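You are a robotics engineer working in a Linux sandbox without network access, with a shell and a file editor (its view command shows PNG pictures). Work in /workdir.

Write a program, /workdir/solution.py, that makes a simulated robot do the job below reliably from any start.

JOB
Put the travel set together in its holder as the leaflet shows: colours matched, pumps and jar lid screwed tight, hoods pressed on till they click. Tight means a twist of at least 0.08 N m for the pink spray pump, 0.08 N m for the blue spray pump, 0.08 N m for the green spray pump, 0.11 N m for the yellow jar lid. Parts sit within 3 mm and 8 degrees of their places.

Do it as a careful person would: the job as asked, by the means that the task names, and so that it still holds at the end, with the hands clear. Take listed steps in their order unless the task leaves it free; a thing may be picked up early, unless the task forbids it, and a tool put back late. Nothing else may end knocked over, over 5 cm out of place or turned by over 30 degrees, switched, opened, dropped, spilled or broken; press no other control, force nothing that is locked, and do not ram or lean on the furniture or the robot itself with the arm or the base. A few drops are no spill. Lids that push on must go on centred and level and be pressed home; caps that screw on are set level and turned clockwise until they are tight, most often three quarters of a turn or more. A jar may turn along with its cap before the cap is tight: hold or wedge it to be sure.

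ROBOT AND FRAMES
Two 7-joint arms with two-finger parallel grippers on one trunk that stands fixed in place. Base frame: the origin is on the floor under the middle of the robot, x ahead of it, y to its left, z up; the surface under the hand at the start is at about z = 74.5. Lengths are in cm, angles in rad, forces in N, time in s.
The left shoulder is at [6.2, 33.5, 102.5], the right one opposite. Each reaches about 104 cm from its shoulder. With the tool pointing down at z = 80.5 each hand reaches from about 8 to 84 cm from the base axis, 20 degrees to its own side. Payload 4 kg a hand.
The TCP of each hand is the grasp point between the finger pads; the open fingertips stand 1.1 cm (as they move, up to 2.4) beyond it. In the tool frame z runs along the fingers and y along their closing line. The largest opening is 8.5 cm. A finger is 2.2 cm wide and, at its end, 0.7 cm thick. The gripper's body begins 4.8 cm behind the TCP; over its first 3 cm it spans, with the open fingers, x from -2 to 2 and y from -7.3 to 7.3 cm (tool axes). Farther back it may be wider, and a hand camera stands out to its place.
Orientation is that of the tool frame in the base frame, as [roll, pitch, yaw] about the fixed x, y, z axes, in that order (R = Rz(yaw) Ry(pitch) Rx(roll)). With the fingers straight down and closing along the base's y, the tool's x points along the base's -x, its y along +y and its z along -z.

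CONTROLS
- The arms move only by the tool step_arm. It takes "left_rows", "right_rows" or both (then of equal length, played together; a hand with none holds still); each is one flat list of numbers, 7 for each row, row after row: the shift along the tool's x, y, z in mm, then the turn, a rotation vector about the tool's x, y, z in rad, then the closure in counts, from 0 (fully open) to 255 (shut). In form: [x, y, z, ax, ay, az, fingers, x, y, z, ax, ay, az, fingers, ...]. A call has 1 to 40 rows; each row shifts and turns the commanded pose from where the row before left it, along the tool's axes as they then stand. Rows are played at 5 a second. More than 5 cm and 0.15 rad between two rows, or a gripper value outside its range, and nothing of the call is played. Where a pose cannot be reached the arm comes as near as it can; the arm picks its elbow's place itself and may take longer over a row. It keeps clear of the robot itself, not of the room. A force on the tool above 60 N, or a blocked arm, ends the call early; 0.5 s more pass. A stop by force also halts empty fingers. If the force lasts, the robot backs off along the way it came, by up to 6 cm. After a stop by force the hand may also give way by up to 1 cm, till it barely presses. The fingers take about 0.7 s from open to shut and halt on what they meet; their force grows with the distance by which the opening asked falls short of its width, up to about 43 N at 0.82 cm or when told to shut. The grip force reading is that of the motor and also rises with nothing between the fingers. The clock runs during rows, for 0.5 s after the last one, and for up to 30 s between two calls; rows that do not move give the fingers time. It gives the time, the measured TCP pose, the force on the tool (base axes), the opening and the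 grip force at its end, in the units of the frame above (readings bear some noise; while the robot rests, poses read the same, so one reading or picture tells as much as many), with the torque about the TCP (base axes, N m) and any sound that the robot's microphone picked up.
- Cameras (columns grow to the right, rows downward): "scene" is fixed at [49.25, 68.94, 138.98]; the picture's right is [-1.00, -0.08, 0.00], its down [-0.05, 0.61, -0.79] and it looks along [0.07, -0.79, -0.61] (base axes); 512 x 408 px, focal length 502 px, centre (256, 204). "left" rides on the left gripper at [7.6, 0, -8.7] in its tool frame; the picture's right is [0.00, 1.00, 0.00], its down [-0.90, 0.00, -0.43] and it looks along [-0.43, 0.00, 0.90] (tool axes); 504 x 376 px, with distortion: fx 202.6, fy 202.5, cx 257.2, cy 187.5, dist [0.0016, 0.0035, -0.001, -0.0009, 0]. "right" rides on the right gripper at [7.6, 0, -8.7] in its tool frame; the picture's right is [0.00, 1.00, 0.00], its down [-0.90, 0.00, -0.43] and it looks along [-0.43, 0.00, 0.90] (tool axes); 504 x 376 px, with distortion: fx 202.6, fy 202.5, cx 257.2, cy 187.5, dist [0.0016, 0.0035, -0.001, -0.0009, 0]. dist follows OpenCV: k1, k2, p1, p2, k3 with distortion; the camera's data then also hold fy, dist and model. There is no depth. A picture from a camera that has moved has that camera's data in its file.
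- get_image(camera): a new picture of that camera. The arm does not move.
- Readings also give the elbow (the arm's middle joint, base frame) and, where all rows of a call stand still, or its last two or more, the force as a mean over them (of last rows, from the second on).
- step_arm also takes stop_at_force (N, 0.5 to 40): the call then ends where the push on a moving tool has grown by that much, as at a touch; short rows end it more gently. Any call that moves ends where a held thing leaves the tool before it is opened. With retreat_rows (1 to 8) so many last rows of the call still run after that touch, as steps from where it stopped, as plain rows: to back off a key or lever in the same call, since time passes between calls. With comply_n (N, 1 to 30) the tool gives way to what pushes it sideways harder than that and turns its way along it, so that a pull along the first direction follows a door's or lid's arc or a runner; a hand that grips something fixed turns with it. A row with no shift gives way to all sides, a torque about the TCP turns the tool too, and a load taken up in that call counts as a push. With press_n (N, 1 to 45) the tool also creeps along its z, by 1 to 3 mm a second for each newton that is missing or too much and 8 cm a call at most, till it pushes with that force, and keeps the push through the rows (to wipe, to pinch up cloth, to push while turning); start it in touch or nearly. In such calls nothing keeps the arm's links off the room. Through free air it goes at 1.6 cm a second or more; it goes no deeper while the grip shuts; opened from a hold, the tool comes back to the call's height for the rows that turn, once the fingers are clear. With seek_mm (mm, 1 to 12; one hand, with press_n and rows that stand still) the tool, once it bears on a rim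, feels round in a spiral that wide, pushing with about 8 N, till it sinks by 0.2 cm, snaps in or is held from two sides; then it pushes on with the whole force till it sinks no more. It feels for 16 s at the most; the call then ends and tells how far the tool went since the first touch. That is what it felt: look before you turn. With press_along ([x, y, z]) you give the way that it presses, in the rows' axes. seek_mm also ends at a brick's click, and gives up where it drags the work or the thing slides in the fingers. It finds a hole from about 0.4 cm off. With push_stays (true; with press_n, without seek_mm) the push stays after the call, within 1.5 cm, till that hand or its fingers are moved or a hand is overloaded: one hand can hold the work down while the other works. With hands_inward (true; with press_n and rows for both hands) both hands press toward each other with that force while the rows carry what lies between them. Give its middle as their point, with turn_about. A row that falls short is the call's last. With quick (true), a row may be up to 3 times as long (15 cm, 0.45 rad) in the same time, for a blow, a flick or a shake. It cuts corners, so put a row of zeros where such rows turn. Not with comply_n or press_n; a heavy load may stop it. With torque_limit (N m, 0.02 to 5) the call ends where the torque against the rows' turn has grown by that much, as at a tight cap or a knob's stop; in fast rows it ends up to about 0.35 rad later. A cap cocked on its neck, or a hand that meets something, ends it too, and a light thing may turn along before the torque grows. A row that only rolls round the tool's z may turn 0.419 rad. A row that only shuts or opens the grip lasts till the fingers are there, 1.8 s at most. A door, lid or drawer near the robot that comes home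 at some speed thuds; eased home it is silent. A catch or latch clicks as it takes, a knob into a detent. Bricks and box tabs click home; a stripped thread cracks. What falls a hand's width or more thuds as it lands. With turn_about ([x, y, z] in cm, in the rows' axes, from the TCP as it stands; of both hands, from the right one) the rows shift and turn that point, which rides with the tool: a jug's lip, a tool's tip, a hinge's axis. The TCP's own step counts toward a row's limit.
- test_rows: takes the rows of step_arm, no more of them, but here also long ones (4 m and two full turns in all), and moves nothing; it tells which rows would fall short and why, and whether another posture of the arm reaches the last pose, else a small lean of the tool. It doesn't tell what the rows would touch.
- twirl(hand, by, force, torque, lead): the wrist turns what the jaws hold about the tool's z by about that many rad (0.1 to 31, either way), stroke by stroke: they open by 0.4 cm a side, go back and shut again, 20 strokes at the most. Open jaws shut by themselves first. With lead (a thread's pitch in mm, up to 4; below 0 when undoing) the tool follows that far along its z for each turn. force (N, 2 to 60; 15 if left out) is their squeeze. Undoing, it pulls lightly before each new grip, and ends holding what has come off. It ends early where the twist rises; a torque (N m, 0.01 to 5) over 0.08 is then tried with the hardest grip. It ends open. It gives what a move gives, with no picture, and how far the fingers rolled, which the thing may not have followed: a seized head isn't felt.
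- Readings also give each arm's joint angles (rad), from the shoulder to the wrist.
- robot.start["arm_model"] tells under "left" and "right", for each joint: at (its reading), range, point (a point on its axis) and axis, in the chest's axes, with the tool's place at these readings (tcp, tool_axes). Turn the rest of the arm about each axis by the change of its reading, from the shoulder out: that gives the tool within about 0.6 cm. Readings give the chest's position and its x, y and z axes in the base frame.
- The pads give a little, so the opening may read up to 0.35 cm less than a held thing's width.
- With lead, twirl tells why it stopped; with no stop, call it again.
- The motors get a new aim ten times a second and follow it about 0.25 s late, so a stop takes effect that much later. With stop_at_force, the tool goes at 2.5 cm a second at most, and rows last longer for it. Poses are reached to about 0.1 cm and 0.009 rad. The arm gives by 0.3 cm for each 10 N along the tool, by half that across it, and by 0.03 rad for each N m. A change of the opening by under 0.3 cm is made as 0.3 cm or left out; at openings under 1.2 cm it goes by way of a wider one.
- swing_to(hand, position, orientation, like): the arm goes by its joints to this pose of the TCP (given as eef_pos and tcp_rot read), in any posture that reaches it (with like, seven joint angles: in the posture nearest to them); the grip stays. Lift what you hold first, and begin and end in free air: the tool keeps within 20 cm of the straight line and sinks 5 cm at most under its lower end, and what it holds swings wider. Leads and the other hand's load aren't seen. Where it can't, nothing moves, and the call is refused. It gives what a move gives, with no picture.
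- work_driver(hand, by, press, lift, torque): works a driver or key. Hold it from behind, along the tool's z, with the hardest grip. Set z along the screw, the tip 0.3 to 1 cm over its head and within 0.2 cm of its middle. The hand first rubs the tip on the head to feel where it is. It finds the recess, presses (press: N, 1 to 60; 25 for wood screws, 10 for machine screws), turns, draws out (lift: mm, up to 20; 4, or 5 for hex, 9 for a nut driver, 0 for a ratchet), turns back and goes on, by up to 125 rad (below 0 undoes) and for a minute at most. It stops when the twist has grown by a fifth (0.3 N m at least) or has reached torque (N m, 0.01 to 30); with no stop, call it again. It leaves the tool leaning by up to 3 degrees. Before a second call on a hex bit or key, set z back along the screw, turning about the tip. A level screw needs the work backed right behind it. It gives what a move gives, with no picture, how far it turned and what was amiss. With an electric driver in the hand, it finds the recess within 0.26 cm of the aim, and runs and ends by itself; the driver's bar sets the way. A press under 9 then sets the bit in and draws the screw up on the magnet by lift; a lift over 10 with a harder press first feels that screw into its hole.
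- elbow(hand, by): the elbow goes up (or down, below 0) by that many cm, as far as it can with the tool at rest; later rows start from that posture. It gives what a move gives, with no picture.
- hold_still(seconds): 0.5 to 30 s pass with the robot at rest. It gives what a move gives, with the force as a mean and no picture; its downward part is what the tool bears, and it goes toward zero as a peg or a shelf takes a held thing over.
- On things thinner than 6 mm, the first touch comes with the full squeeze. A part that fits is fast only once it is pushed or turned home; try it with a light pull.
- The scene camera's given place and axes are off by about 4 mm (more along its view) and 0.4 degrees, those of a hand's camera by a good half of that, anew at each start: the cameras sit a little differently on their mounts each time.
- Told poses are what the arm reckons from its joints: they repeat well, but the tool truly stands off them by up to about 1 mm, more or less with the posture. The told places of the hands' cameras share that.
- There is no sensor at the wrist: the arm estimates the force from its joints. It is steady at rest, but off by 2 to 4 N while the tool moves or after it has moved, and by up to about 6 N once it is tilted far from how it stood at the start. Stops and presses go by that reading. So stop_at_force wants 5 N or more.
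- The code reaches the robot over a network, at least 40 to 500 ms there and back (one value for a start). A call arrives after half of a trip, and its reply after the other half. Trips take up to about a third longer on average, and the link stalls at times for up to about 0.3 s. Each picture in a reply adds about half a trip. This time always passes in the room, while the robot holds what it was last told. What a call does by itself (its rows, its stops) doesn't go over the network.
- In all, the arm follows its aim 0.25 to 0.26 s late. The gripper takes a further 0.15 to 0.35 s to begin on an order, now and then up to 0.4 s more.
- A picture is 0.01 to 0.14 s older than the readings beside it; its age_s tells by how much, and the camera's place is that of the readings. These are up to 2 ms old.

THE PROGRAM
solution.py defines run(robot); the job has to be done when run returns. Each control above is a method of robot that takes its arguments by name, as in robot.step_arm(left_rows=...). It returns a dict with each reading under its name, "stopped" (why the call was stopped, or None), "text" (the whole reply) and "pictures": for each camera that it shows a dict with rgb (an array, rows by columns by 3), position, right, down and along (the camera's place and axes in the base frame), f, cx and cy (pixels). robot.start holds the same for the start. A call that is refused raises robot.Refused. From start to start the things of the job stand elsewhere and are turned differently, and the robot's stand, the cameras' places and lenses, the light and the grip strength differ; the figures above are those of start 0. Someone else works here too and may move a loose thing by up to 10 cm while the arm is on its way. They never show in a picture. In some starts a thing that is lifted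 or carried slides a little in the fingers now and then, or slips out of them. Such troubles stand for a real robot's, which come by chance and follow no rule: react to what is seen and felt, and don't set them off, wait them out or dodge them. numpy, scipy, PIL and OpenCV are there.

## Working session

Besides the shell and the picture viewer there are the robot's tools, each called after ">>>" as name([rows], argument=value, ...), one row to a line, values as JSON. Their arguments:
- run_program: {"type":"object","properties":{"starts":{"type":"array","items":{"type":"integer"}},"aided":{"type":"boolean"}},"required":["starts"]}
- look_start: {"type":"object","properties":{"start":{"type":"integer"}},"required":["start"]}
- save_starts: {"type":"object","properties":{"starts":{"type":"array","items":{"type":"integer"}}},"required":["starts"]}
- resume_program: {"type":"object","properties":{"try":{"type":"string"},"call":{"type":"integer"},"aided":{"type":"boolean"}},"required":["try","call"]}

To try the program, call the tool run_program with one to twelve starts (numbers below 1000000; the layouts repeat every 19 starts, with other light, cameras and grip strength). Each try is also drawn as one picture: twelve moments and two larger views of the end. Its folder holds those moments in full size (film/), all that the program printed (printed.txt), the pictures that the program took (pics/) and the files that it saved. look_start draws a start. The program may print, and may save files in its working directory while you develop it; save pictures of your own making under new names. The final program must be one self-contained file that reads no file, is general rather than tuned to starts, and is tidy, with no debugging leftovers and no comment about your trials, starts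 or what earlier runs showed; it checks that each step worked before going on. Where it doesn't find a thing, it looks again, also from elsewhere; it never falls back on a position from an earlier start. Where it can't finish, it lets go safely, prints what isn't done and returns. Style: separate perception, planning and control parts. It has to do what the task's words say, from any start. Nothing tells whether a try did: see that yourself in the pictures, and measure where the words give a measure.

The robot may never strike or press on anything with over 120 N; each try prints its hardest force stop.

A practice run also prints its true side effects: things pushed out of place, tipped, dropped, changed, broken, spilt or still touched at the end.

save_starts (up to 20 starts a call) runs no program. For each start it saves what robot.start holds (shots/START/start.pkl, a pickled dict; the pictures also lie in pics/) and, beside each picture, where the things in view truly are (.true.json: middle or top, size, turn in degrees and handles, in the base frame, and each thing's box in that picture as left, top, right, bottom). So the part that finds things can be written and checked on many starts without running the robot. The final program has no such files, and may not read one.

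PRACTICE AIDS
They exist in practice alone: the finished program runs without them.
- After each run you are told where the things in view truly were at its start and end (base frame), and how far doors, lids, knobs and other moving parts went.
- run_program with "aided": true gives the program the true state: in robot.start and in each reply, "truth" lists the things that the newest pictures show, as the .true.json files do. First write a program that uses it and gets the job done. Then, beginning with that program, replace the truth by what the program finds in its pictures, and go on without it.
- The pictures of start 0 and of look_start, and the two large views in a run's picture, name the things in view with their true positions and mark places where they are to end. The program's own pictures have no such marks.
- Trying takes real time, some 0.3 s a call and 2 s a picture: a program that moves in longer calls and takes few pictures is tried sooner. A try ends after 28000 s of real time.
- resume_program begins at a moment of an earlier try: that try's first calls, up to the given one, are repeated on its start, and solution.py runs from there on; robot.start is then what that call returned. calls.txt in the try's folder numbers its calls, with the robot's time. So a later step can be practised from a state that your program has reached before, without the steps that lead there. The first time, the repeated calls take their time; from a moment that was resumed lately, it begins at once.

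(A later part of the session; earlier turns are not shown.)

```bash
cd /workdir && ls -la src dev tmp | head -80 && wc -l src/*.py && cat src/a_common.py src/b_shapes.py
```

```text
dev:
total 92
drwxr-xr-x 2 agent agent 4096 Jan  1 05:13 .
drwxr-xr-x 9 agent agent 4096 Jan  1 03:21 ..
-rw-r--r-- 1 agent agent 4441 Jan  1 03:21 arm0.py
-rw-r--r-- 1 agent agent 2951 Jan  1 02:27 base.py
-rw-r--r-- 1 agent agent 1081 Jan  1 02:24 cam.py
-rw-r--r-- 1 agent agent 1906 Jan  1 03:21 collect.py
-rw-r--r-- 1 agent agent  294 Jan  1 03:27 data.py
-rw-r--r-- 1 agent agent 2287 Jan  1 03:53 dims.py
-rw-r--r-- 1 agent agent 1152 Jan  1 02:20 e1.py
-rw-r--r-- 1 agent agent 1253 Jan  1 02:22 e2.py
-rw-r--r-- 1 agent agent 2774 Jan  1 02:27 e3.py
-rw-r--r-- 1 agent agent 1596 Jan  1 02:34 e4.py
-rw-r--r-- 1 agent agent 1021 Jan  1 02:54 e5.py
-rw-r--r-- 1 agent agent 1682 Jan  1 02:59 e6.py
-rw-r--r-- 1 agent agent 1535 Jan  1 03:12 e7.py
-rw-r--r-- 1 agent agent 2426 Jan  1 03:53 loc.py
-rwxr-xr-x 1 agent agent  110 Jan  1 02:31 mk.sh
-rw-r--r-- 1 agent agent 1629 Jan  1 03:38 ov.py
-rw-r--r-- 1 agent agent 2169 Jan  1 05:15 pl.py
-rw-r--r-- 1 agent agent 1534 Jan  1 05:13 sc.py
-rw-r--r-- 1 agent agent  506 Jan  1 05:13 show.py
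-rw-r--r-- 1 agent agent  995 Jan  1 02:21 view.py

src:
total 96
drwxr-xr-x 2 agent agent  4096 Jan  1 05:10 .
drwxr-xr-x 9 agent agent  4096 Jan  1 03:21 ..
-rw-r--r-- 1 agent agent  2417 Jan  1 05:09 a_common.py
-rw-r--r-- 1 agent agent 10738 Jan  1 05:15 b_shapes.py
-rw-r--r-- 1 agent agent  6041 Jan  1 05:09 c1_view.py
-rw-r--r-- 1 agent agent 15245 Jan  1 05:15 c2_fit.py
-rw-r--r-- 1 agent agent 16933 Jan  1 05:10 c3_scene.py
-rw-r--r-- 1 agent agent  4180 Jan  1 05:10 d1_kin.py
-rw-r--r-- 1 agent agent  7196 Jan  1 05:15 d2_space.py
-rw-r--r-- 1 agent agent 11433 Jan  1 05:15 d3_grasp.py

tmp:
total 18784
drwxr-xr-x 2 agent agent    4096 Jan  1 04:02 .
drwxr-xr-x 9 agent agent    4096 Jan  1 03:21 ..
-rw-r--r-- 1 agent agent 2086117 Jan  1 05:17 a.png
-rw-r--r-- 1 agent agent 1022497 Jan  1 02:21 b.png
-rw-r--r-- 1 agent agent 2554793 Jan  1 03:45 bottle.png
-rw-r--r-- 1 agent agent 1084338 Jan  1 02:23 c.png
-rw-r--r-- 1 agent agent    3453 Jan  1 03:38 cal.pkl
-rw-r--r-- 1 agent agent 1555834 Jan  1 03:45 hood.png
-rw-r--r-- 1 agent agent  681116 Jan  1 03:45 jar.png
-rw-r--r-- 1 agent agent  538854 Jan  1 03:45 lid.png
-rw-r--r-- 1 agent agent   10657 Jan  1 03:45 o.txt
-rw-r--r-- 1 agent agent 2244494 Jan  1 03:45 pump.png
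-rw-r--r-- 1 agent agent   20242 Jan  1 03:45 res.pkl
-rw-r--r-- 1 agent agent 1430911 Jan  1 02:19 s0.png
-rw-r--r-- 1 agent agent 1822605 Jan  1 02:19 sc0.png
-rw-r--r-- 1 agent agent 1761776 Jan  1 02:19 sc12.png
-rw-r--r-- 1 agent agent  329240 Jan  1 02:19 sc18.png
-rw-r--r-- 1 agent agent 1925503 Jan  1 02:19 sc6.png
-rw-r--r-- 1 agent agent    8300 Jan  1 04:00 scene10.pkl
-rw-r--r-- 1 agent agent   10980 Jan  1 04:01 scene13.pkl
-rw-r--r-- 1 agent agent   10980 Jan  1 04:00 scene17.pkl
-rw-r--r-- 1 agent agent    5436 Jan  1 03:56 scene18.pkl
-rw-r--r-- 1 agent agent   11508 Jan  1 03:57 scene2.pkl
-rw-r--r-- 1 agent agent   11112 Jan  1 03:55 scene3.pkl
-rw-r--r-- 1 agent agent   10848 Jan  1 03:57 scene4.pkl
-rw-r--r-- 1 agent agent   10452 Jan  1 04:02 scene7.pkl
-rw-r--r-- 1 agent agent   10452 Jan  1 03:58 scene8.pkl
-rw-r--r-- 1 agent agent    6848 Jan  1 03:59 scene9.pkl
-rw-r--r-- 1 agent agent    8582 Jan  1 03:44 seed.pkl
   89 src/a_common.py
  227 src/b_shapes.py
  133 src/c1_view.py
  265 src/c2_fit.py
  331 src/c3_scene.py
   83 src/d1_kin.py
  129 src/d2_space.py
  210 src/d3_grasp.py
 1467 total
import copy
import functools
import itertools
from dataclasses import dataclass

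import cv2
import numpy as np
from scipy.spatial.transform import Rotation

X, Y, Z = np.eye(3)


def unit(v):
    return v / np.maximum(np.linalg.norm(v, axis=-1, keepdims=True), 1e-12)


def rot(vector):
    """Rotation matrix of a rotation vector."""
    return cv2.Rodrigues(np.asarray(vector, float))[0]


def rotvec(matrix):
    return Rotation.from_matrix(matrix).as_rotvec()


def angle_between(a, b):
    return float(np.arccos(np.clip(unit(a) @ unit(b), -1.0, 1.0)))


def turn_onto(a, b):
    """The smallest rotation that takes direction a to direction b."""
    axis = np.cross(a, b)
    if np.linalg.norm(axis) < 1e-9:
        axis = np.cross(a, X if abs(a[0]) < 0.9 else Y)
    return rot(unit(axis) * angle_between(a, b))


def heading(angle):
    return np.array([np.cos(angle), np.sin(angle), 0.0])


class Pose:
    """A rigid transform: rotation matrix R and position p (cm)."""

    def __init__(self, R=np.eye(3), p=(0.0, 0.0, 0.0)):
        self.R = np.array(R, float)
        self.p = np.array(p, float)

    def __matmul__(self, other):
        return Pose(self.R @ other.R, self.R @ other.p + self.p)

    def apply(self, points):
        return np.asarray(points, float) @ self.R.T + self.p

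    def local(self, points):
        return (np.asarray(points, float) - self.p) @ self.R

    def inverse(self):
        return Pose(self.R.T, -self.R.T @ self.p)

    def shifted(self, by):
        return Pose(self.R, self.p + by)

    def rolled(self, angle):
        """Turned about its own z."""
        return Pose(self.R @ rot(Z * angle), self.p)

    def toward(self, other, share):
        turn = rot(share * rotvec(self.R.T @ other.R))
        return Pose(self.R @ turn, self.p + share * (other.p - self.p))

    def gap_to(self, other):
        """Distance (cm) and angle (rad) to another pose."""
        return (float(np.linalg.norm(other.p - self.p)),
                float(np.linalg.norm(rotvec(self.R.T @ other.R))))

    @property
    def axis(self):
        return self.R[:, 2]

    @property
    def yaw(self):
        return float(np.arctan2(self.R[1, 0], self.R[0, 0]))


def pointing_down(yaw, lean=0.0):
    """Tool axes with the camera's side toward yaw; a positive lean swings the fingers that way."""
    x = heading(yaw)
    return np.column_stack([x, np.cross(-Z, x), -Z]) @ rot(Y * lean)
# ======================================================================== shapes of things

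NOTHING, WHITE, BLACK, HOLE, PINK, BLUE, GREEN, YELLOW, WOOD, TEAL = range(10)
COLOUR_NAMES = {PINK: "pink", BLUE: "blue", GREEN: "green", YELLOW: "yellow"}
SKIN = 0.01


def box(x, y, z, paint):
    """A box between the given pairs of bounds."""
    bounds = np.array([x, y, z], float)
    return False, bounds.mean(1), np.ptp(bounds, axis=1) / 2, paint


def drum(radius, z, paint, x=0.0, y=0.0):
    """An upright cylinder between two heights."""
    return True, (x, y, np.mean(z)), (radius, radius, np.ptp(z) / 2), paint


def about(middle, size):
    return middle - size / 2, middle + size / 2


def side_labels(width, label, z, paint):
    faces = [about(side * width / 2, SKIN) for side in (-1, 1)]
    return ([box(face, about(0, label), z, paint) for face in faces]
            + [box(about(0, label), face, z, paint) for face in faces])


class Shape:
    """Boxes and cylinders in a thing's own frame. The flat ones are prints and holes on it."""

    def __init__(self, solids):
        self.solids = solids
        self.round, self.centre, self.half, self.paint = map(np.array, zip(*solids))
        self.flat = self.half.min(1) < SKIN
        self.thin = self.round & (self.half[:, 0] < 0.3)
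        self.low, self.high = (self.centre - self.half).min(0), (self.centre + self.half).max(0)
        self.middle, self.width = (self.low + self.high) / 2, float(self.high[0] - self.low[0])
        self.radius = float(np.linalg.norm(self.high - self.low) / 2)

    def cast(self, origin, rays):
        """How far each unit ray goes till it meets the shape, and the paint that it meets."""
        start, rays = origin - self.centre, np.where(np.abs(rays) < 1e-9, 1e-9, rays)[:, None]
        first, second = (-self.half - start) / rays, (self.half - start) / rays
        enter, leave = np.minimum(first, second).max(2), np.maximum(first, second).min(2)
        if self.round.any():
            a = (rays[..., :2] ** 2).sum(2)
            b = (rays[..., :2] * start[:, :2]).sum(2)
            square = b ** 2 - a * ((start[:, :2] ** 2).sum(1) - self.half[:, 0] ** 2)
            root = np.sqrt(np.maximum(square, 0))
            enter = np.where(self.round, np.maximum(enter, (-b - root) / a), enter)
            leave = np.where(self.round, np.minimum(leave, (-b + root) / a), leave)
        depth = np.where((enter < leave) & (enter > 0), enter, np.inf)
        nearest = depth.min(1)
        return nearest, np.where(np.isfinite(nearest), self.paint[depth.argmin(1)], NOTHING)

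    def distance(self, points):
        """Signed distance of points from the shape."""
        best = np.full(points.shape[:-1], np.inf)
        for i in np.flatnonzero(~self.flat):
            offset = np.abs(points - self.centre[i])
            if self.round[i]:
                offset = np.stack([np.hypot(offset[..., 0], offset[..., 1]), offset[..., 2]], -1)
            over = offset - self.half[i, 3 - offset.shape[-1]:]
            outside = np.sqrt((np.maximum(over, 0) ** 2).sum(-1))
            best = np.minimum(best, outside + np.minimum(over.max(-1), 0))
        return best

    def surface(self, step, chosen):
        """Points on the uncovered faces of the chosen solids, with their outward areas."""
        points, areas = [], []
        for i in np.flatnonzero(chosen):
            half = self.half[i]
            for k, side in itertools.product((2,) if self.round[i] else range(3), (-1, 1)):
                spans = [[side * h] if j == k else spread(h, step) for j, h in enumerate(half)]
                face = np.array(list(itertools.product(*spans)))
                area = 4 * np.prod(np.delete(half, k))
                if self.round[i]:
                    face, area = face[np.hypot(*face[:, :2].T) < half[0]], area * np.pi / 4
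                if area > 0.1:
                    points.append(self.centre[i] + face)
                    areas.append(np.tile(np.eye(3)[k] * side * area / len(face), (len(face), 1)))
            if self.round[i] and not self.flat[i]:
                ring, levels = circle(half[0], step), spread(half[2], step)
                area = 4 * np.pi * half[0] * half[2] / (len(ring) * len(levels))
                points += [self.centre[i] + ring * half[0] + Z * level for level in levels]
                areas += [ring * area] * len(levels)
        points, areas = np.vstack(points), np.vstack(areas)
        bare = self.distance(points + 0.05 * unit(areas)) > 0
        return points[bare], areas[bare]

    def skin(self, least_step):
        """Points all over the outside, corners and rims included; bulky solids get them sparser."""
        points = []
        for is_round, centre, half in zip(self.round, self.centre, self.half):
            step = max(least_step, 0.5 * half.min())
            grid = np.array(list(itertools.product(*(np.linspace(-h, h, int(2 * h / step) + 2) for h in half))))
            grid = grid[(np.abs(grid) > half - 1e-9).any(1)]
            if is_round:
                grid[:, :2] = unit(grid[:, :2]) * np.abs(grid[:, :2]).max(1, keepdims=True)
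            points.append(centre + grid)
        points = np.vstack(points)
        return points[self.distance(points) > -0.05]

    def edges(self, step):
        """Points on all sharp edges, the edges' directions, and for flat solids their normal."""
        lines = []
        for is_round, centre, half in zip(self.round, self.centre, self.half):
            ends, normal = [(0,) if h < SKIN else (-h, h) for h in half], 1.0 * (half < SKIN)
            if is_round and half[0] > 0.45:
                ring = circle(half[0], step)
                lines += [(centre + ring * half[0] + Z * end, np.cross(Z, ring), normal) for end in ends[2]]
            for k in () if is_round else np.flatnonzero(half > SKIN):
                pitch = max(step, half[k] / 10)
                spans = [spread(half[k] - 0.1, pitch) if j == k else ends[j] for j in range(3)]
                lines.append((centre + np.array(list(itertools.product(*spans))), np.eye(3)[k], normal))
        return tuple(map(np.vstack, zip(*(np.broadcast_arrays(*line) for line in lines))))

    def flanks(self, eye, step):
        """Points on the lines along which the cylinders' sides turn out of sight."""
        points = [np.empty((0, 3))]
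        for i in np.flatnonzero(self.round & ~self.flat & ~self.thin):
            offset, radius = eye - self.centre[i], self.half[i, 0]
            swing = np.arccos(min(radius / max(np.hypot(*offset[:2]), 1e-6), 1.0))
            for side in (-1, 1):
                foot = self.centre[i] + radius * heading(np.arctan2(offset[1], offset[0]) + side * swing)
                points.append(foot + np.outer(spread(self.half[i, 2], step), Z))
        return np.vstack(points)


def spread(half, step):
    """Evenly spaced values that fill the range from -half to half."""
    count = max(1, round(2 * half / step))
    return ((np.arange(count) + 0.5) * 2 / count - 1) * half


def circle(radius, step):
    return np.array([heading(a) for a in spread(np.pi, min(step / radius, 0.8))])


POCKETS = {PINK: -8.6, BLUE: -3.2, GREEN: 2.2, YELLOW: 8.4}
POCKET_FLOOR = 0.5
HOLDER_TOP = 2.6
BOARD_TOP = 0.8


def holder_shape():
    solids = [box(about(0, 23.2), about(0, 6.8), (0, HOLDER_TOP), WHITE)]
    for paint, x in POCKETS.items():
        mouth = 4.3 if paint == YELLOW else 3.5
        solids += [box(about(x, mouth), about(0, mouth), about(HOLDER_TOP, SKIN), HOLE),
                   box(about(x, 2.8), about(-2.8, 0.7), about(HOLDER_TOP, SKIN), paint),
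                   box(about(x, 2.8), about(-3.4, SKIN), about(1.3, 1.2), paint)]
    return Shape(solids)


def bottle_shape(paint):
    return Shape([box(about(0, 3.2), about(0, 3.2), (0, 7.1), WHITE), drum(0.9, (7.1, 8.4), WHITE),
                  drum(0.63, about(8.4, SKIN), HOLE)] + side_labels(3.2, 2.3, (4.0, 7.0), paint))


def jar_shape(paint):
    return Shape([box(about(0, 4), about(0, 4), (0, 3.2), WHITE), drum(1.73, (3.2, 4.3), WHITE),
                  drum(1.41, about(4.3, SKIN), HOLE)] + side_labels(4, 3.1, (1.85, 3.1), paint))


def pump_shape(paint):
    return Shape([drum(1.27, (0, 1.55), paint), drum(0.86, (1.55, 2.2), paint),
                  drum(0.65, (2.2, 3.6), WHITE), drum(0.37, (-1.4, 0), WHITE),
                  drum(0.2, (-6.1, -1.4), WHITE)])


def hood_shape(paint):
    return Shape([drum(1.17, (0, 2.58), paint)])


def lid_shape(paint):
    return Shape([drum(2.07, (0, 1.3), paint)])


@dataclass(frozen=True)
class Fit:
    """How a kind of part is held and where it goes."""

    base: str             # the kind of thing that it sits on
    set_at: float         # its height over the base's origin when just set on
    home_at: float        # and when fastened
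    slack: float          # how much higher it may be let go
    overrun: float        # how much deeper the fingers need room
    pinch_heights: tuple  # where on its main body the grip may be centred


FITS = {"bottle": Fit("holder", POCKET_FLOOR, POCKET_FLOOR, 0.8, 0.3, (5.9, 5.0, 6.6)),
        "jar": Fit("holder", POCKET_FLOOR, POCKET_FLOOR, 0.9, -0.35, (2.9, 2.5, 3.2)),
        "pump": Fit("bottle", 7.65, 7.1, 0.35, 0.25, (0.8, 1.1, 1.4)),
        "hood": Fit("pump", 1.8, 1.7, 0.25, 0.25, (1.3, 1.7, 2.1)),
        "lid": Fit("jar", 3.95, 3.45, 0.22, 0.25, (0.7, 0.9, 1.15, 0.2))}


def board_shape():
    return Shape([box(about(0, 22), about(0, 18), (0, BOARD_TOP), WOOD)])


def rack_shape():
    return Shape([box(about(0, 21), about(0, 19), (0, BOARD_TOP), WOOD),
                  box(about(0, 17), about(5, 3.5), (BOARD_TOP, 7.4), WOOD)]
                 + [drum(0.55, about(7.4, SKIN), HOLE, x, 5) for x in (-6, 0, 6)])


def fingertip(gap):
    """How far the fingertips stand beyond the TCP at this opening."""
    return float(np.sqrt(5.75 ** 2 - (gap / 2 - 0.57) ** 2) - 3.3)


def hand_shape(gap, fingers_only=False):
    """The gripper with its camera and wrist, in the tool frame."""
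    tip, pad = fingertip(gap), gap / 2
    solids = [box(about(0, 4), about(0, min(14.6, 12.4 + gap / 2)), (-7.8, -4.8), BLACK)]
    for side in (-1, 1):
        solids += [box(about(0, 2.2), (side * pad, side * (pad + 0.8)), (tip - 3.8, tip), BLACK),
                   box(about(0, 2.2), (side * pad, side * (pad + 1.45)), (tip - 3.8, tip - 1.6), BLACK),
                   box(about(0, 3.9), (side * pad, side * (pad + 3.05)), (-5.5, tip - 3.6), BLACK)]
    if not fingers_only:
        solids += [drum(4.3, (-14, -6.3), BLACK), drum(4.8, (-30, -14), BLACK),
                   box((3, 9.6), about(0, 4.4), (-12.5, -8), BLACK),
                   box((-7, -3), about(0, 4), (-13.5, -8.5), BLACK)]
    return Shape(solids)
```

```bash
cd /workdir && cat src/c1_view.py src/c2_fit.py
```

```text
# ======================================================================== perception: pictures

OPPONENT = np.array([[1, -1, 0] / np.sqrt(2), [1, 1, -2] / np.sqrt(6)], np.float32)
HUES = [(WOOD, 50, 80, 0.15), (YELLOW, 71, 95, 0.33), (YELLOW, 67, 95, 0.46),
        (PINK, -25, 41, 0.14), (GREEN, 103, 192, 0.13), (TEAL, 195, 226, 0.2),
        (BLUE, 226, 260, 0.17)]
TINTS = np.zeros((TEAL + 1, 3))
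TINTS[PINK:] = [heading(hue)[:2] @ OPPONENT for hue in np.radians([5, 240, 170, 78, 65, 212])]


def white_balanced(rgb):
    """The picture with the most common near-grey made neutral."""
    pixels = rgb[::4, ::4].reshape(-1, 3) + 1.0
    pixels = pixels[(pixels.mean(1) > 60) & (pixels.max(1) < 250)]
    tints, grey = np.log(pixels / pixels.mean(1, keepdims=True)), np.zeros(3)
    for radius in (0.2, 0.12, 0.08, 0.05):
        near = np.linalg.norm(tints - grey, axis=1) < radius
        if near.sum() > 100:
            grey = np.median(tints[near], axis=0)
    return np.clip(rgb / np.exp(grey), 0, 255).astype(np.uint8)


def classify(rgb):
    """The paint of each pixel, by hue and saturation."""
    smooth = cv2.GaussianBlur(rgb.astype(np.float32), (0, 0), 0.7)
    light = smooth.mean(2)
    chroma = smooth @ OPPONENT.T / (light[..., None] + 3)
    hue = np.degrees(np.arctan2(chroma[..., 1], chroma[..., 0]))
    saturation = np.linalg.norm(chroma, axis=2)
    paints = np.where(light < 30, BLACK, WHITE).astype(np.uint8)
    for paint, first, last, least in HUES:
        paints[((hue - first) % 360 < last - first) & (saturation > least)
               & (saturation * light > 6)] = paint
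    return paints


class Camera:
    """A hand's camera. The correction takes its told pose to its true one."""

    def __init__(self):
        self.correction = Pose()


class View:
    """An undistorted picture with its camera, and the hand that took it."""

    def __init__(self, picture, camera, tool, gap):
        self.camera, self.tool = camera, tool
        self.told = Pose(np.column_stack([picture[k] for k in ("right", "down", "along")]),
                         picture["position"])
        self.lens = np.array([[picture["f"], 0, picture["cx"]],
                              [0, picture.get("fy", picture["f"]), picture["cy"]], [0, 0, 1]])
        rgb = cv2.undistort(picture["rgb"], self.lens, np.array(picture.get("dist", [0.0] * 5)))
        self.rgb = white_balanced(rgb)
        self.paints = classify(self.rgb)
        self.size = np.array(self.paints.shape[::-1])
        self.paints[:3], self.paints[-3:], self.paints[:, :3], self.paints[:, -3:] = (NOTHING,) * 4
        self.paints = self.without(hand_shape(gap, fingers_only=True), tool).paints

    def without(self, shape, pose):
        """The view with what this body covers left out."""
        coarse = self.size // 4
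        _, paints = cast([(shape, pose)], self.pose.p, self.rays(pixel_grid((0, 0), coarse) * 4 + 1.5))
        hidden = (paints != NOTHING).reshape(coarse[::-1]).astype(np.uint8) * 255
        hidden = cv2.resize(hidden, tuple(self.size), interpolation=cv2.INTER_LINEAR) > 64
        view = copy.copy(self)
        view.paints = self.paints * (cv2.dilate(hidden.astype(np.uint8), np.ones((5, 5))) == 0)
        return view

    def from_tool(self):
        """The same view in the frame of the tool that took it."""
        view = copy.copy(self)
        view.told, view.tool = self.tool.inverse() @ self.told, Pose()
        return view

    @property
    def pose(self):
        return self.told @ self.camera.correction

    def project(self, points):
        seen = self.pose.local(points) @ self.lens.T
        return seen[..., :2] / np.maximum(seen[..., 2:], 1e-3)

    def rays(self, pixels):
        plane = (pixels - self.lens[:2, 2]) / np.diag(self.lens)[:2]
        return unit(np.concatenate([plane, np.ones_like(plane[..., :1])], -1)) @ self.pose.R.T

    def paints_at(self, pixels):
        column, row = np.moveaxis(np.clip(np.rint(pixels), 0, self.size - 1).astype(int), -1, 0)
        return self.paints[row, column]

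    def sees(self, points):
        return self.paints_at(self.project(points)) != NOTHING

    def scale_at(self, point):
        """Pixels per cm."""
        return self.lens[0, 0] / np.linalg.norm(point - self.pose.p)

    def standing_out(self, way, width):
        """By what factor (as a logarithm) pixels differ from what lies around a feature that wide."""
        blue = np.log(cv2.GaussianBlur(self.rgb[..., 2].astype(np.float32), (0, 0), 0.7) + 15)
        return cv2.morphologyEx(blue, way, np.ones((2 * int(width / 2) + 3,) * 2, np.uint8))

    def streaks(self, width):
        """How much each pixel looks like part of a thin white tube (0 to 1)."""
        bright, dark = (self.standing_out(way, width) for way in (cv2.MORPH_TOPHAT, cv2.MORPH_BLACKHAT))
        return np.clip((bright + 0.7 * dark - 0.04) / 0.2, 0, 1) * (self.paints == WHITE)

    def hollows(self, width):
        """How much each pixel looks like part of a dark opening (-1 to 1)."""
        return np.clip((self.standing_out(cv2.MORPH_BLACKHAT, 1.2 * width) - 0.35) / 0.3, -1, 1)


def pixel_grid(corner, size):
    return np.stack(np.meshgrid(np.arange(size[0]), np.arange(size[1])), -1).reshape(-1, 2) + corner


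def sample(image, pixels):
    """Bilinear lookup at a 2-D array of pixel positions."""
    return cv2.remap(image, pixels.astype(np.float32), None, cv2.INTER_LINEAR)


def cast(bodies, eye, rays):
    """Depth and paint of what each ray meets first among (shape, pose) pairs."""
    depths, paints = np.full(len(rays), np.inf), np.full(len(rays), NOTHING)
    for shape, pose in bodies:
        middle = pose.apply(shape.middle) - eye
        near = np.flatnonzero(middle @ middle - np.maximum(rays @ middle, 0) ** 2 < shape.radius ** 2)
        if len(near):
            depth, paint = shape.cast(pose.local(eye), rays[near] @ pose.R)
            nearer = depth < depths[near]
            depths[near[nearer]], paints[near[nearer]] = depth[nearer], paint[nearer]
    return depths, paints
# ======================================================================== perception: model fitting

GRAZING = 0.25


class Model:
    """A shape with the sample points by which it is compared with pictures."""

    def __init__(self, shape, step=0.4):
        self.shape, self.step = shape, step
        self.edges = shape.edges(step * 0.75)
        self.patches = {paint: shape.surface(step, shape.paint == paint)
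                        for paint in sorted(set(shape.paint)) if paint >= HOLE}
        self.colours = [paint for paint in self.patches if paint != HOLE]
        points, areas = map(np.vstack, zip(*(self.patches[paint] for paint in self.colours)))
        self.anchor = np.average(points, axis=0, weights=np.linalg.norm(areas, axis=1))
        slant = unit(np.array([0.5, 0.3, 1.0]))
        self.visible_area = sum(np.maximum(areas @ slant - GRAZING * np.linalg.norm(areas, axis=1), 0).sum()
                                for _, areas in self.patches.values())
        self.opening = 2 * shape.half[shape.paint == HOLE, 0].max(initial=0)
        self.tube = np.array([shape.centre[i] + Z * level for i in np.flatnonzero(shape.thin)
                              for level in spread(shape.half[i, 2], step / 2)]).reshape(-1, 3)
        self.hull = np.vstack([self.edges[0][::3], self.tube - 0.1 * Z])
        self.outline = shape.skin(0.7 * step + 0.4)


class Evidence:
    """Rates many poses at once by how much of a model's colour the views show, in square cm."""

    def __init__(self, model, views, others, near, reach, floor=-np.inf):
        self.model, self.floor, self.layers = model, floor, []
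        for view in views:
            maps = self.maps(view, others, near, reach)
            self.layers.append((view.pose, view.lens @ view.pose.R.T, maps))

    def maps(self, view, others, near, reach):
        covered = np.zeros(view.paints.shape, np.uint8)
        middle, span = view.project(near), reach * view.scale_at(near) * 1.5
        low, high = (np.clip(middle + way * span, 0, view.size).astype(int) // 2 for way in (-1, 1))
        if others and np.all(high > low):
            rays = view.rays(pixel_grid(low, high - low) * 2 + 0.5)
            depths, paints = cast(others, view.pose.p, rays)
            ahead = ((depths < np.linalg.norm(near - view.pose.p) - 0.5)
                     & (view.pose.p[2] + np.minimum(depths, 999) * rays[:, 2] > near[2] - 0.3))
            taken = np.isin(paints, list(self.model.patches))
            patch = (ahead | taken).reshape((high - low)[::-1]).repeat(2, 0).repeat(2, 1)
            covered[2 * low[1]:2 * high[1], 2 * low[0]:2 * high[0]] = patch
        known = (view.paints != NOTHING) & (cv2.dilate(covered, np.ones((3, 3))) == 0)
        maps = {}
        for paint in self.model.colours:
            alike = (view.paints == BLACK) | ({paint, WOOD} == {YELLOW, WOOD}) & (view.paints == WOOD)
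            maps[paint] = np.where(view.paints == paint, 1.0, np.where(alike, -0.3, -1.0))
        if self.model.opening:
            maps[HOLE] = view.hollows(self.model.opening * view.scale_at(near))
        if len(self.model.tube):
            maps[WHITE] = view.streaks(0.5 * view.scale_at(near))
        return {paint: cv2.GaussianBlur((value * known).astype(np.float32), (0, 0), 0.7)
                for paint, value in maps.items()}

    def __call__(self, turns, places):
        total = np.zeros(len(places))
        for camera, lens, maps in self.layers:
            eyes = np.einsum("nj,njk->nk", camera.p - places, turns)
            ranges = np.linalg.norm(eyes - self.model.anchor, axis=1, keepdims=True)
            matrices, origins = (lens @ turns).transpose(0, 2, 1), (places - camera.p) @ lens.T

            def lookup(paint, points):
                seen = points @ matrices + origins[:, None]
                return sample(maps[paint], seen[..., :2] / np.maximum(seen[..., 2:], 1e-3))

            for paint, (points, areas) in self.model.patches.items():
                facing = (eyes @ areas.T - (points * areas).sum(1)) / ranges
                facing = np.maximum(facing - GRAZING * np.linalg.norm(areas, axis=1), 0)
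                total += (facing * lookup(paint, points)).sum(1)
            if len(self.model.tube):
                total += 2.0 * lookup(WHITE, self.model.tube).mean(1)
        sunk = self.floor - 0.2 - (turns[:, 2] @ self.model.hull.T).min(1) - places[:, 2]
        return total / max(len(self.layers), 1) - 2 * np.maximum(sunk, 0)


def climb(evidence, turns, near, stride, swing, random):
    """Improves all the given orientations by random steps. Returns the best poses, best first."""
    anchor = evidence.model.anchor
    middles = near + random.normal(size=(len(turns), 3)) * stride * 0.5

    def rate(turns, middles):
        return evidence(turns, middles - turns @ anchor)

    scores = rate(turns, middles)
    for shrink in np.geomspace(1, 0.07, 48):
        size = shrink * random.uniform(0.2, 1, (len(turns), 1))
        twist = random.normal(size=middles.shape) * swing * size * random.integers(0, 2, size.shape)
        new_turns = Rotation.from_rotvec(twist).as_matrix() @ turns
        new_middles = middles + random.normal(size=middles.shape) * stride * size
        new_scores = rate(new_turns, new_middles)
        better = new_scores > scores
        turns = np.where(better[:, None, None], new_turns, turns)
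        middles = np.where(better[:, None], new_middles, middles)
        scores = np.maximum(scores, new_scores)
        order = np.argsort(-scores)[:max(40, round(len(scores) * 0.97))]
        turns, middles, scores = turns[order], middles[order], scores[order]
    return [Pose(turn, middle - turn @ anchor) for turn, middle in zip(turns, middles)]


class Outline:
    """The edges of a model that one view shows, each matched with an edge in the picture."""

    def __init__(self, model, pose, view, others, reach):
        self.view = view
        self.predict(model, pose, others)
        self.offsets, self.strengths = np.zeros((2, len(self.points)))
        if len(self.points):
            self.match(reach)

    def predict(self, model, pose, others):
        view, bodies = self.view, [(model.shape, pose)] + others
        eye = view.pose.p
        upright = np.vstack([model.shape.flanks(pose.local(eye), model.step * 0.75), model.tube])
        points, tangents, faces = map(np.vstack, zip(model.edges, (upright, 0 * upright + Z, 0 * upright)))
        tube = np.arange(len(points)) >= len(points) - len(model.tube)
        open_to_view = np.abs((unit(pose.local(eye) - points) * faces).sum(1)) >= GRAZING * faces.sum(1)
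        points, tangents = pose.apply(points), tangents @ pose.R.T
        pixels, rays = view.project(points), unit(points - eye)
        normals = unit(view.project(points + 0.02 * tangents) - pixels)[:, ::-1] * (1, -1)
        keep = open_to_view & (np.abs((rays * tangents).sum(1)) < 0.93)
        for side in (-2, 2):
            keep &= view.paints_at(pixels + side * normals) != NOTHING
        ranges = np.linalg.norm(points - eye, axis=1) - np.where(tube, 0.6, 0.08)
        keep[keep] = cast(bodies, eye, rays[keep])[0] > ranges[keep]
        points, pixels, normals, tube = points[keep], pixels[keep], normals[keep], tube[keep]
        before, after = (cast(bodies, eye, view.rays(pixels + side * normals))[1] for side in (-1.2, 1.2))
        own = np.isin(np.arange(TEAL + 1), list(model.patches))
        flip = own[after] & (~own[before] | (after == HOLE))
        inner, outer = np.where(flip, after, before), np.where(flip, before, after)
        self.points, self.pixels, self.tube = points, pixels, tube
        self.normals = np.where(flip[:, None], -normals, normals)
        self.paints = np.where(own[inner] & (inner != outer) & ~tube, inner, WHITE)
        self.coloured = self.paints >= PINK

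    def match(self, reach):
        steps = np.arange(-reach - 2, reach + 2.1, 0.5)
        lines = self.pixels[:, None] + steps[:, None] * self.normals[:, None]
        along = self.normals[:, None, ::-1] * (1, -1)
        profiles = np.mean([sample(self.view.rgb, lines + k * along) for k in (-1, 0, 1)], axis=0)
        light = profiles.mean((1, 2))[:, None] + 10
        slope = (profiles[:, 6:-2] - profiles[:, 2:-6]) / light[..., None]
        met, paints = self.view.paints_at(lines), self.paints[:, None]
        inside = (met == paints) | (paints == YELLOW) & (met == WOOD)
        leaves = (inside[:, :-8] | inside[:, 2:-6] | inside[:, 4:-4]) & (met[:, 8:] != paints)
        colour = np.maximum(-(slope * TINTS[paints]).sum(2), 0)
        plain = np.where(paints == HOLE, np.maximum(slope.mean(2), 0), np.abs(slope.mean(2)))
        response = np.where(self.coloured[:, None], colour, plain)
        if self.tube.any():
            response[self.tube] = self.ridges(lines[self.tube, 4:-4], self.normals[self.tube])
        steps = steps[4:-4]
        peak = np.zeros(response.shape, bool)
        peak[:, 1:-1] = (response[:, 1:-1] >= response[:, :-2]) & (response[:, 1:-1] > response[:, 2:])
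        merit = np.minimum(response, 0.3) * peak * (leaves | ~self.coloured[:, None])
        best = np.clip(np.argmax(merit * np.exp(-(steps / reach) ** 2), axis=1), 1, len(steps) - 2)
        rows = np.arange(len(best))
        left, middle, right = (response[rows, best + k] for k in (-1, 0, 1))
        fraction = np.clip((right - left) / np.maximum(4 * middle - 2 * left - 2 * right, 1e-6), -0.5, 0.5)
        self.offsets = steps[best] + 0.5 * fraction
        self.strengths = np.clip((merit[rows, best] - 0.02) / np.where(self.coloured, 0.05, 0.12), 0, 1)

    def ridges(self, lines, normals):
        """How much the picture along each line is brighter or darker than on both sides of it."""
        width = 1.2 + 0.22 * self.view.scale_at(self.points[self.tube].mean(0))
        along = normals[:, None, ::-1] * (1, -1)
        left, middle, right = (
            np.log(np.mean([sample(self.view.rgb, lines + side * width * normals[:, None] + k * along)
                            for k in (-2, -1, 0, 1, 2)], axis=0)[..., 1:].mean(2) + 15) for side in (-1, 0, 1))
        contrast = middle - (left + right) / 2
        return np.maximum(np.maximum(contrast, -0.6 * contrast) - 0.3 * np.abs(left - right), 0)

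    def support(self, tolerance=1.2):
        """How well each edge point is borne out by the picture (0 to 1)."""
        return self.strengths / (1 + (self.offsets / tolerance) ** 4)

    def equations(self, pivot, tolerance):
        """Weighted offsets and their derivatives by the thing's and by the camera's motion."""
        camera = self.view.pose
        seen = camera.local(self.points)
        across = self.normals * np.diag(self.view.lens)[:2] / seen[:, 2:]
        slope = np.column_stack([across, -(across * seen[:, :2]).sum(1) / seen[:, 2]])
        in_room = slope @ camera.R.T
        weights = np.sqrt(self.support(tolerance) * np.where((self.paints == WHITE) & ~self.tube, 0.3, 1.0))[:, None]
        return (weights[:, 0] * self.offsets,
                weights * np.hstack([np.cross(self.points - pivot, in_room), in_room]),
                -weights * np.hstack([np.cross(seen, slope), slope]))


FREE = np.array([0.5, 0.5, 0.5, 1.0, 1.0, 1.0])
FLAT = np.array([1e-4, 1e-4, 0.5, 1.0, 1.0, 1e-3])
MOUNT = np.array([0.005, 0.005, 0.005, 0.2, 0.2, 0.3])
PIXEL_DOUBT = 1.5


def refine(model, pose, views, others, doubt=FREE, frame=np.eye(3), calibrate=(),
           reaches=(5, 4, 3, 2.5, 2.5, 2)):
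    """Moves a pose till the model's edges lie on those in the views.

    doubt is how far the pose may be off (three turns, three shifts, along the axes of frame).
    The cameras named in calibrate are corrected along with it.
    """
    start, axes = pose, np.kron(np.eye(2), frame.T)
    prior = np.diag(1 / np.concatenate([doubt] + [MOUNT] * len(calibrate)))
    prior[:6, :6] = prior[:6, :6] @ axes
    for reach in reaches:
        pivot = pose.apply(model.anchor)
        drift = [rotvec(pose.R @ start.R.T), pivot - start.apply(model.anchor)]
        drift += [part for c in calibrate for part in (rotvec(c.correction.R), c.correction.p)]
        matrix, target = [prior * PIXEL_DOUBT], [-prior @ np.concatenate(drift) * PIXEL_DOUBT]
        for view in views:
            offsets, by_thing, by_camera = Outline(model, pose, view, others, reach).equations(pivot, reach / 2)
            matrix.append(np.hstack([by_thing] + [by_camera * (c is view.camera) for c in calibrate]))
            target.append(offsets)
        step = np.linalg.lstsq(np.vstack(matrix), np.concatenate(target), rcond=None)[0].reshape(-1, 2, 3)
        turn = rot(step[0, 0])
        pose = Pose(turn @ pose.R, pivot + step[0, 1] + turn @ (pose.p - pivot))
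        for camera, (twist, shift) in zip(calibrate, step[1:]):
            camera.correction = camera.correction @ Pose(rot(twist), shift)
    return pose


def edge_support(model, pose, views, others):
    """The shares of coloured and of plain edge points that the views bear out, and the former's count."""
    outlines = [Outline(model, pose, view, others, 2.5) for view in views]
    support = np.concatenate([outline.support() for outline in outlines])
    coloured = np.concatenate([outline.coloured for outline in outlines])
    return (support[coloured].sum() / (coloured.sum() + 5),
            support[~coloured].sum() / ((~coloured).sum() + 5), int(coloured.sum()))


def facing_points(points, normals, view, others):
    """Which surface points a view shows, and not too slantwise."""
    rays = points - view.pose.p
    seen = ((-unit(rays) * normals).sum(1) > 0.3) & view.sees(points)
    return seen & (cast(others, view.pose.p, unit(rays))[0] > np.linalg.norm(rays, axis=1) - 0.1)


def presence(model, pose, views, others):
    """How many pixels of its colours a thing should fill in the views, and the share that it does."""
    expected = matched = 0.0
    for view, paint in itertools.product(views, model.colours):
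        points, areas = pose.apply(model.patches[paint][0]), model.patches[paint][1] @ pose.R.T
        seen = facing_points(points, unit(areas), view, others + [(model.shape, pose)])
        pixels = (unit(view.pose.p - points) * areas).sum(1) * seen * view.scale_at(pose.p) ** 2
        met = view.paints_at(view.project(points))
        expected += pixels[met != BLACK].sum()
        matched += pixels[(met == paint) | (paint == YELLOW) & (met == WOOD) & (model.opening > 0)].sum()
    return expected, matched / max(expected, 1.0)


def end_brightness(model, pose, views, others, top):
    """How bright one end of a cap looks beside the rest of it; None if no view shows that end."""
    points, areas = model.patches[model.colours[0]]
    on_end = (areas[:, 2] * (1 if top else -1) > 0) & (np.hypot(*points[:, :2].T) < 0.85 * model.shape.high[0])
    points, normals, ratios = pose.apply(points), unit(areas) @ pose.R.T, []
    for view in views:
        seen = facing_points(points, normals, view, others)
        if (seen & on_end).sum() > 0.4 * on_end.sum():
            light = sample(view.rgb, view.project(points)[None])[0].mean(1)
            ratios.append(np.percentile(light[seen & on_end], 15) / np.percentile(light[seen], 75))
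    return float(np.mean(ratios)) if ratios else None
```

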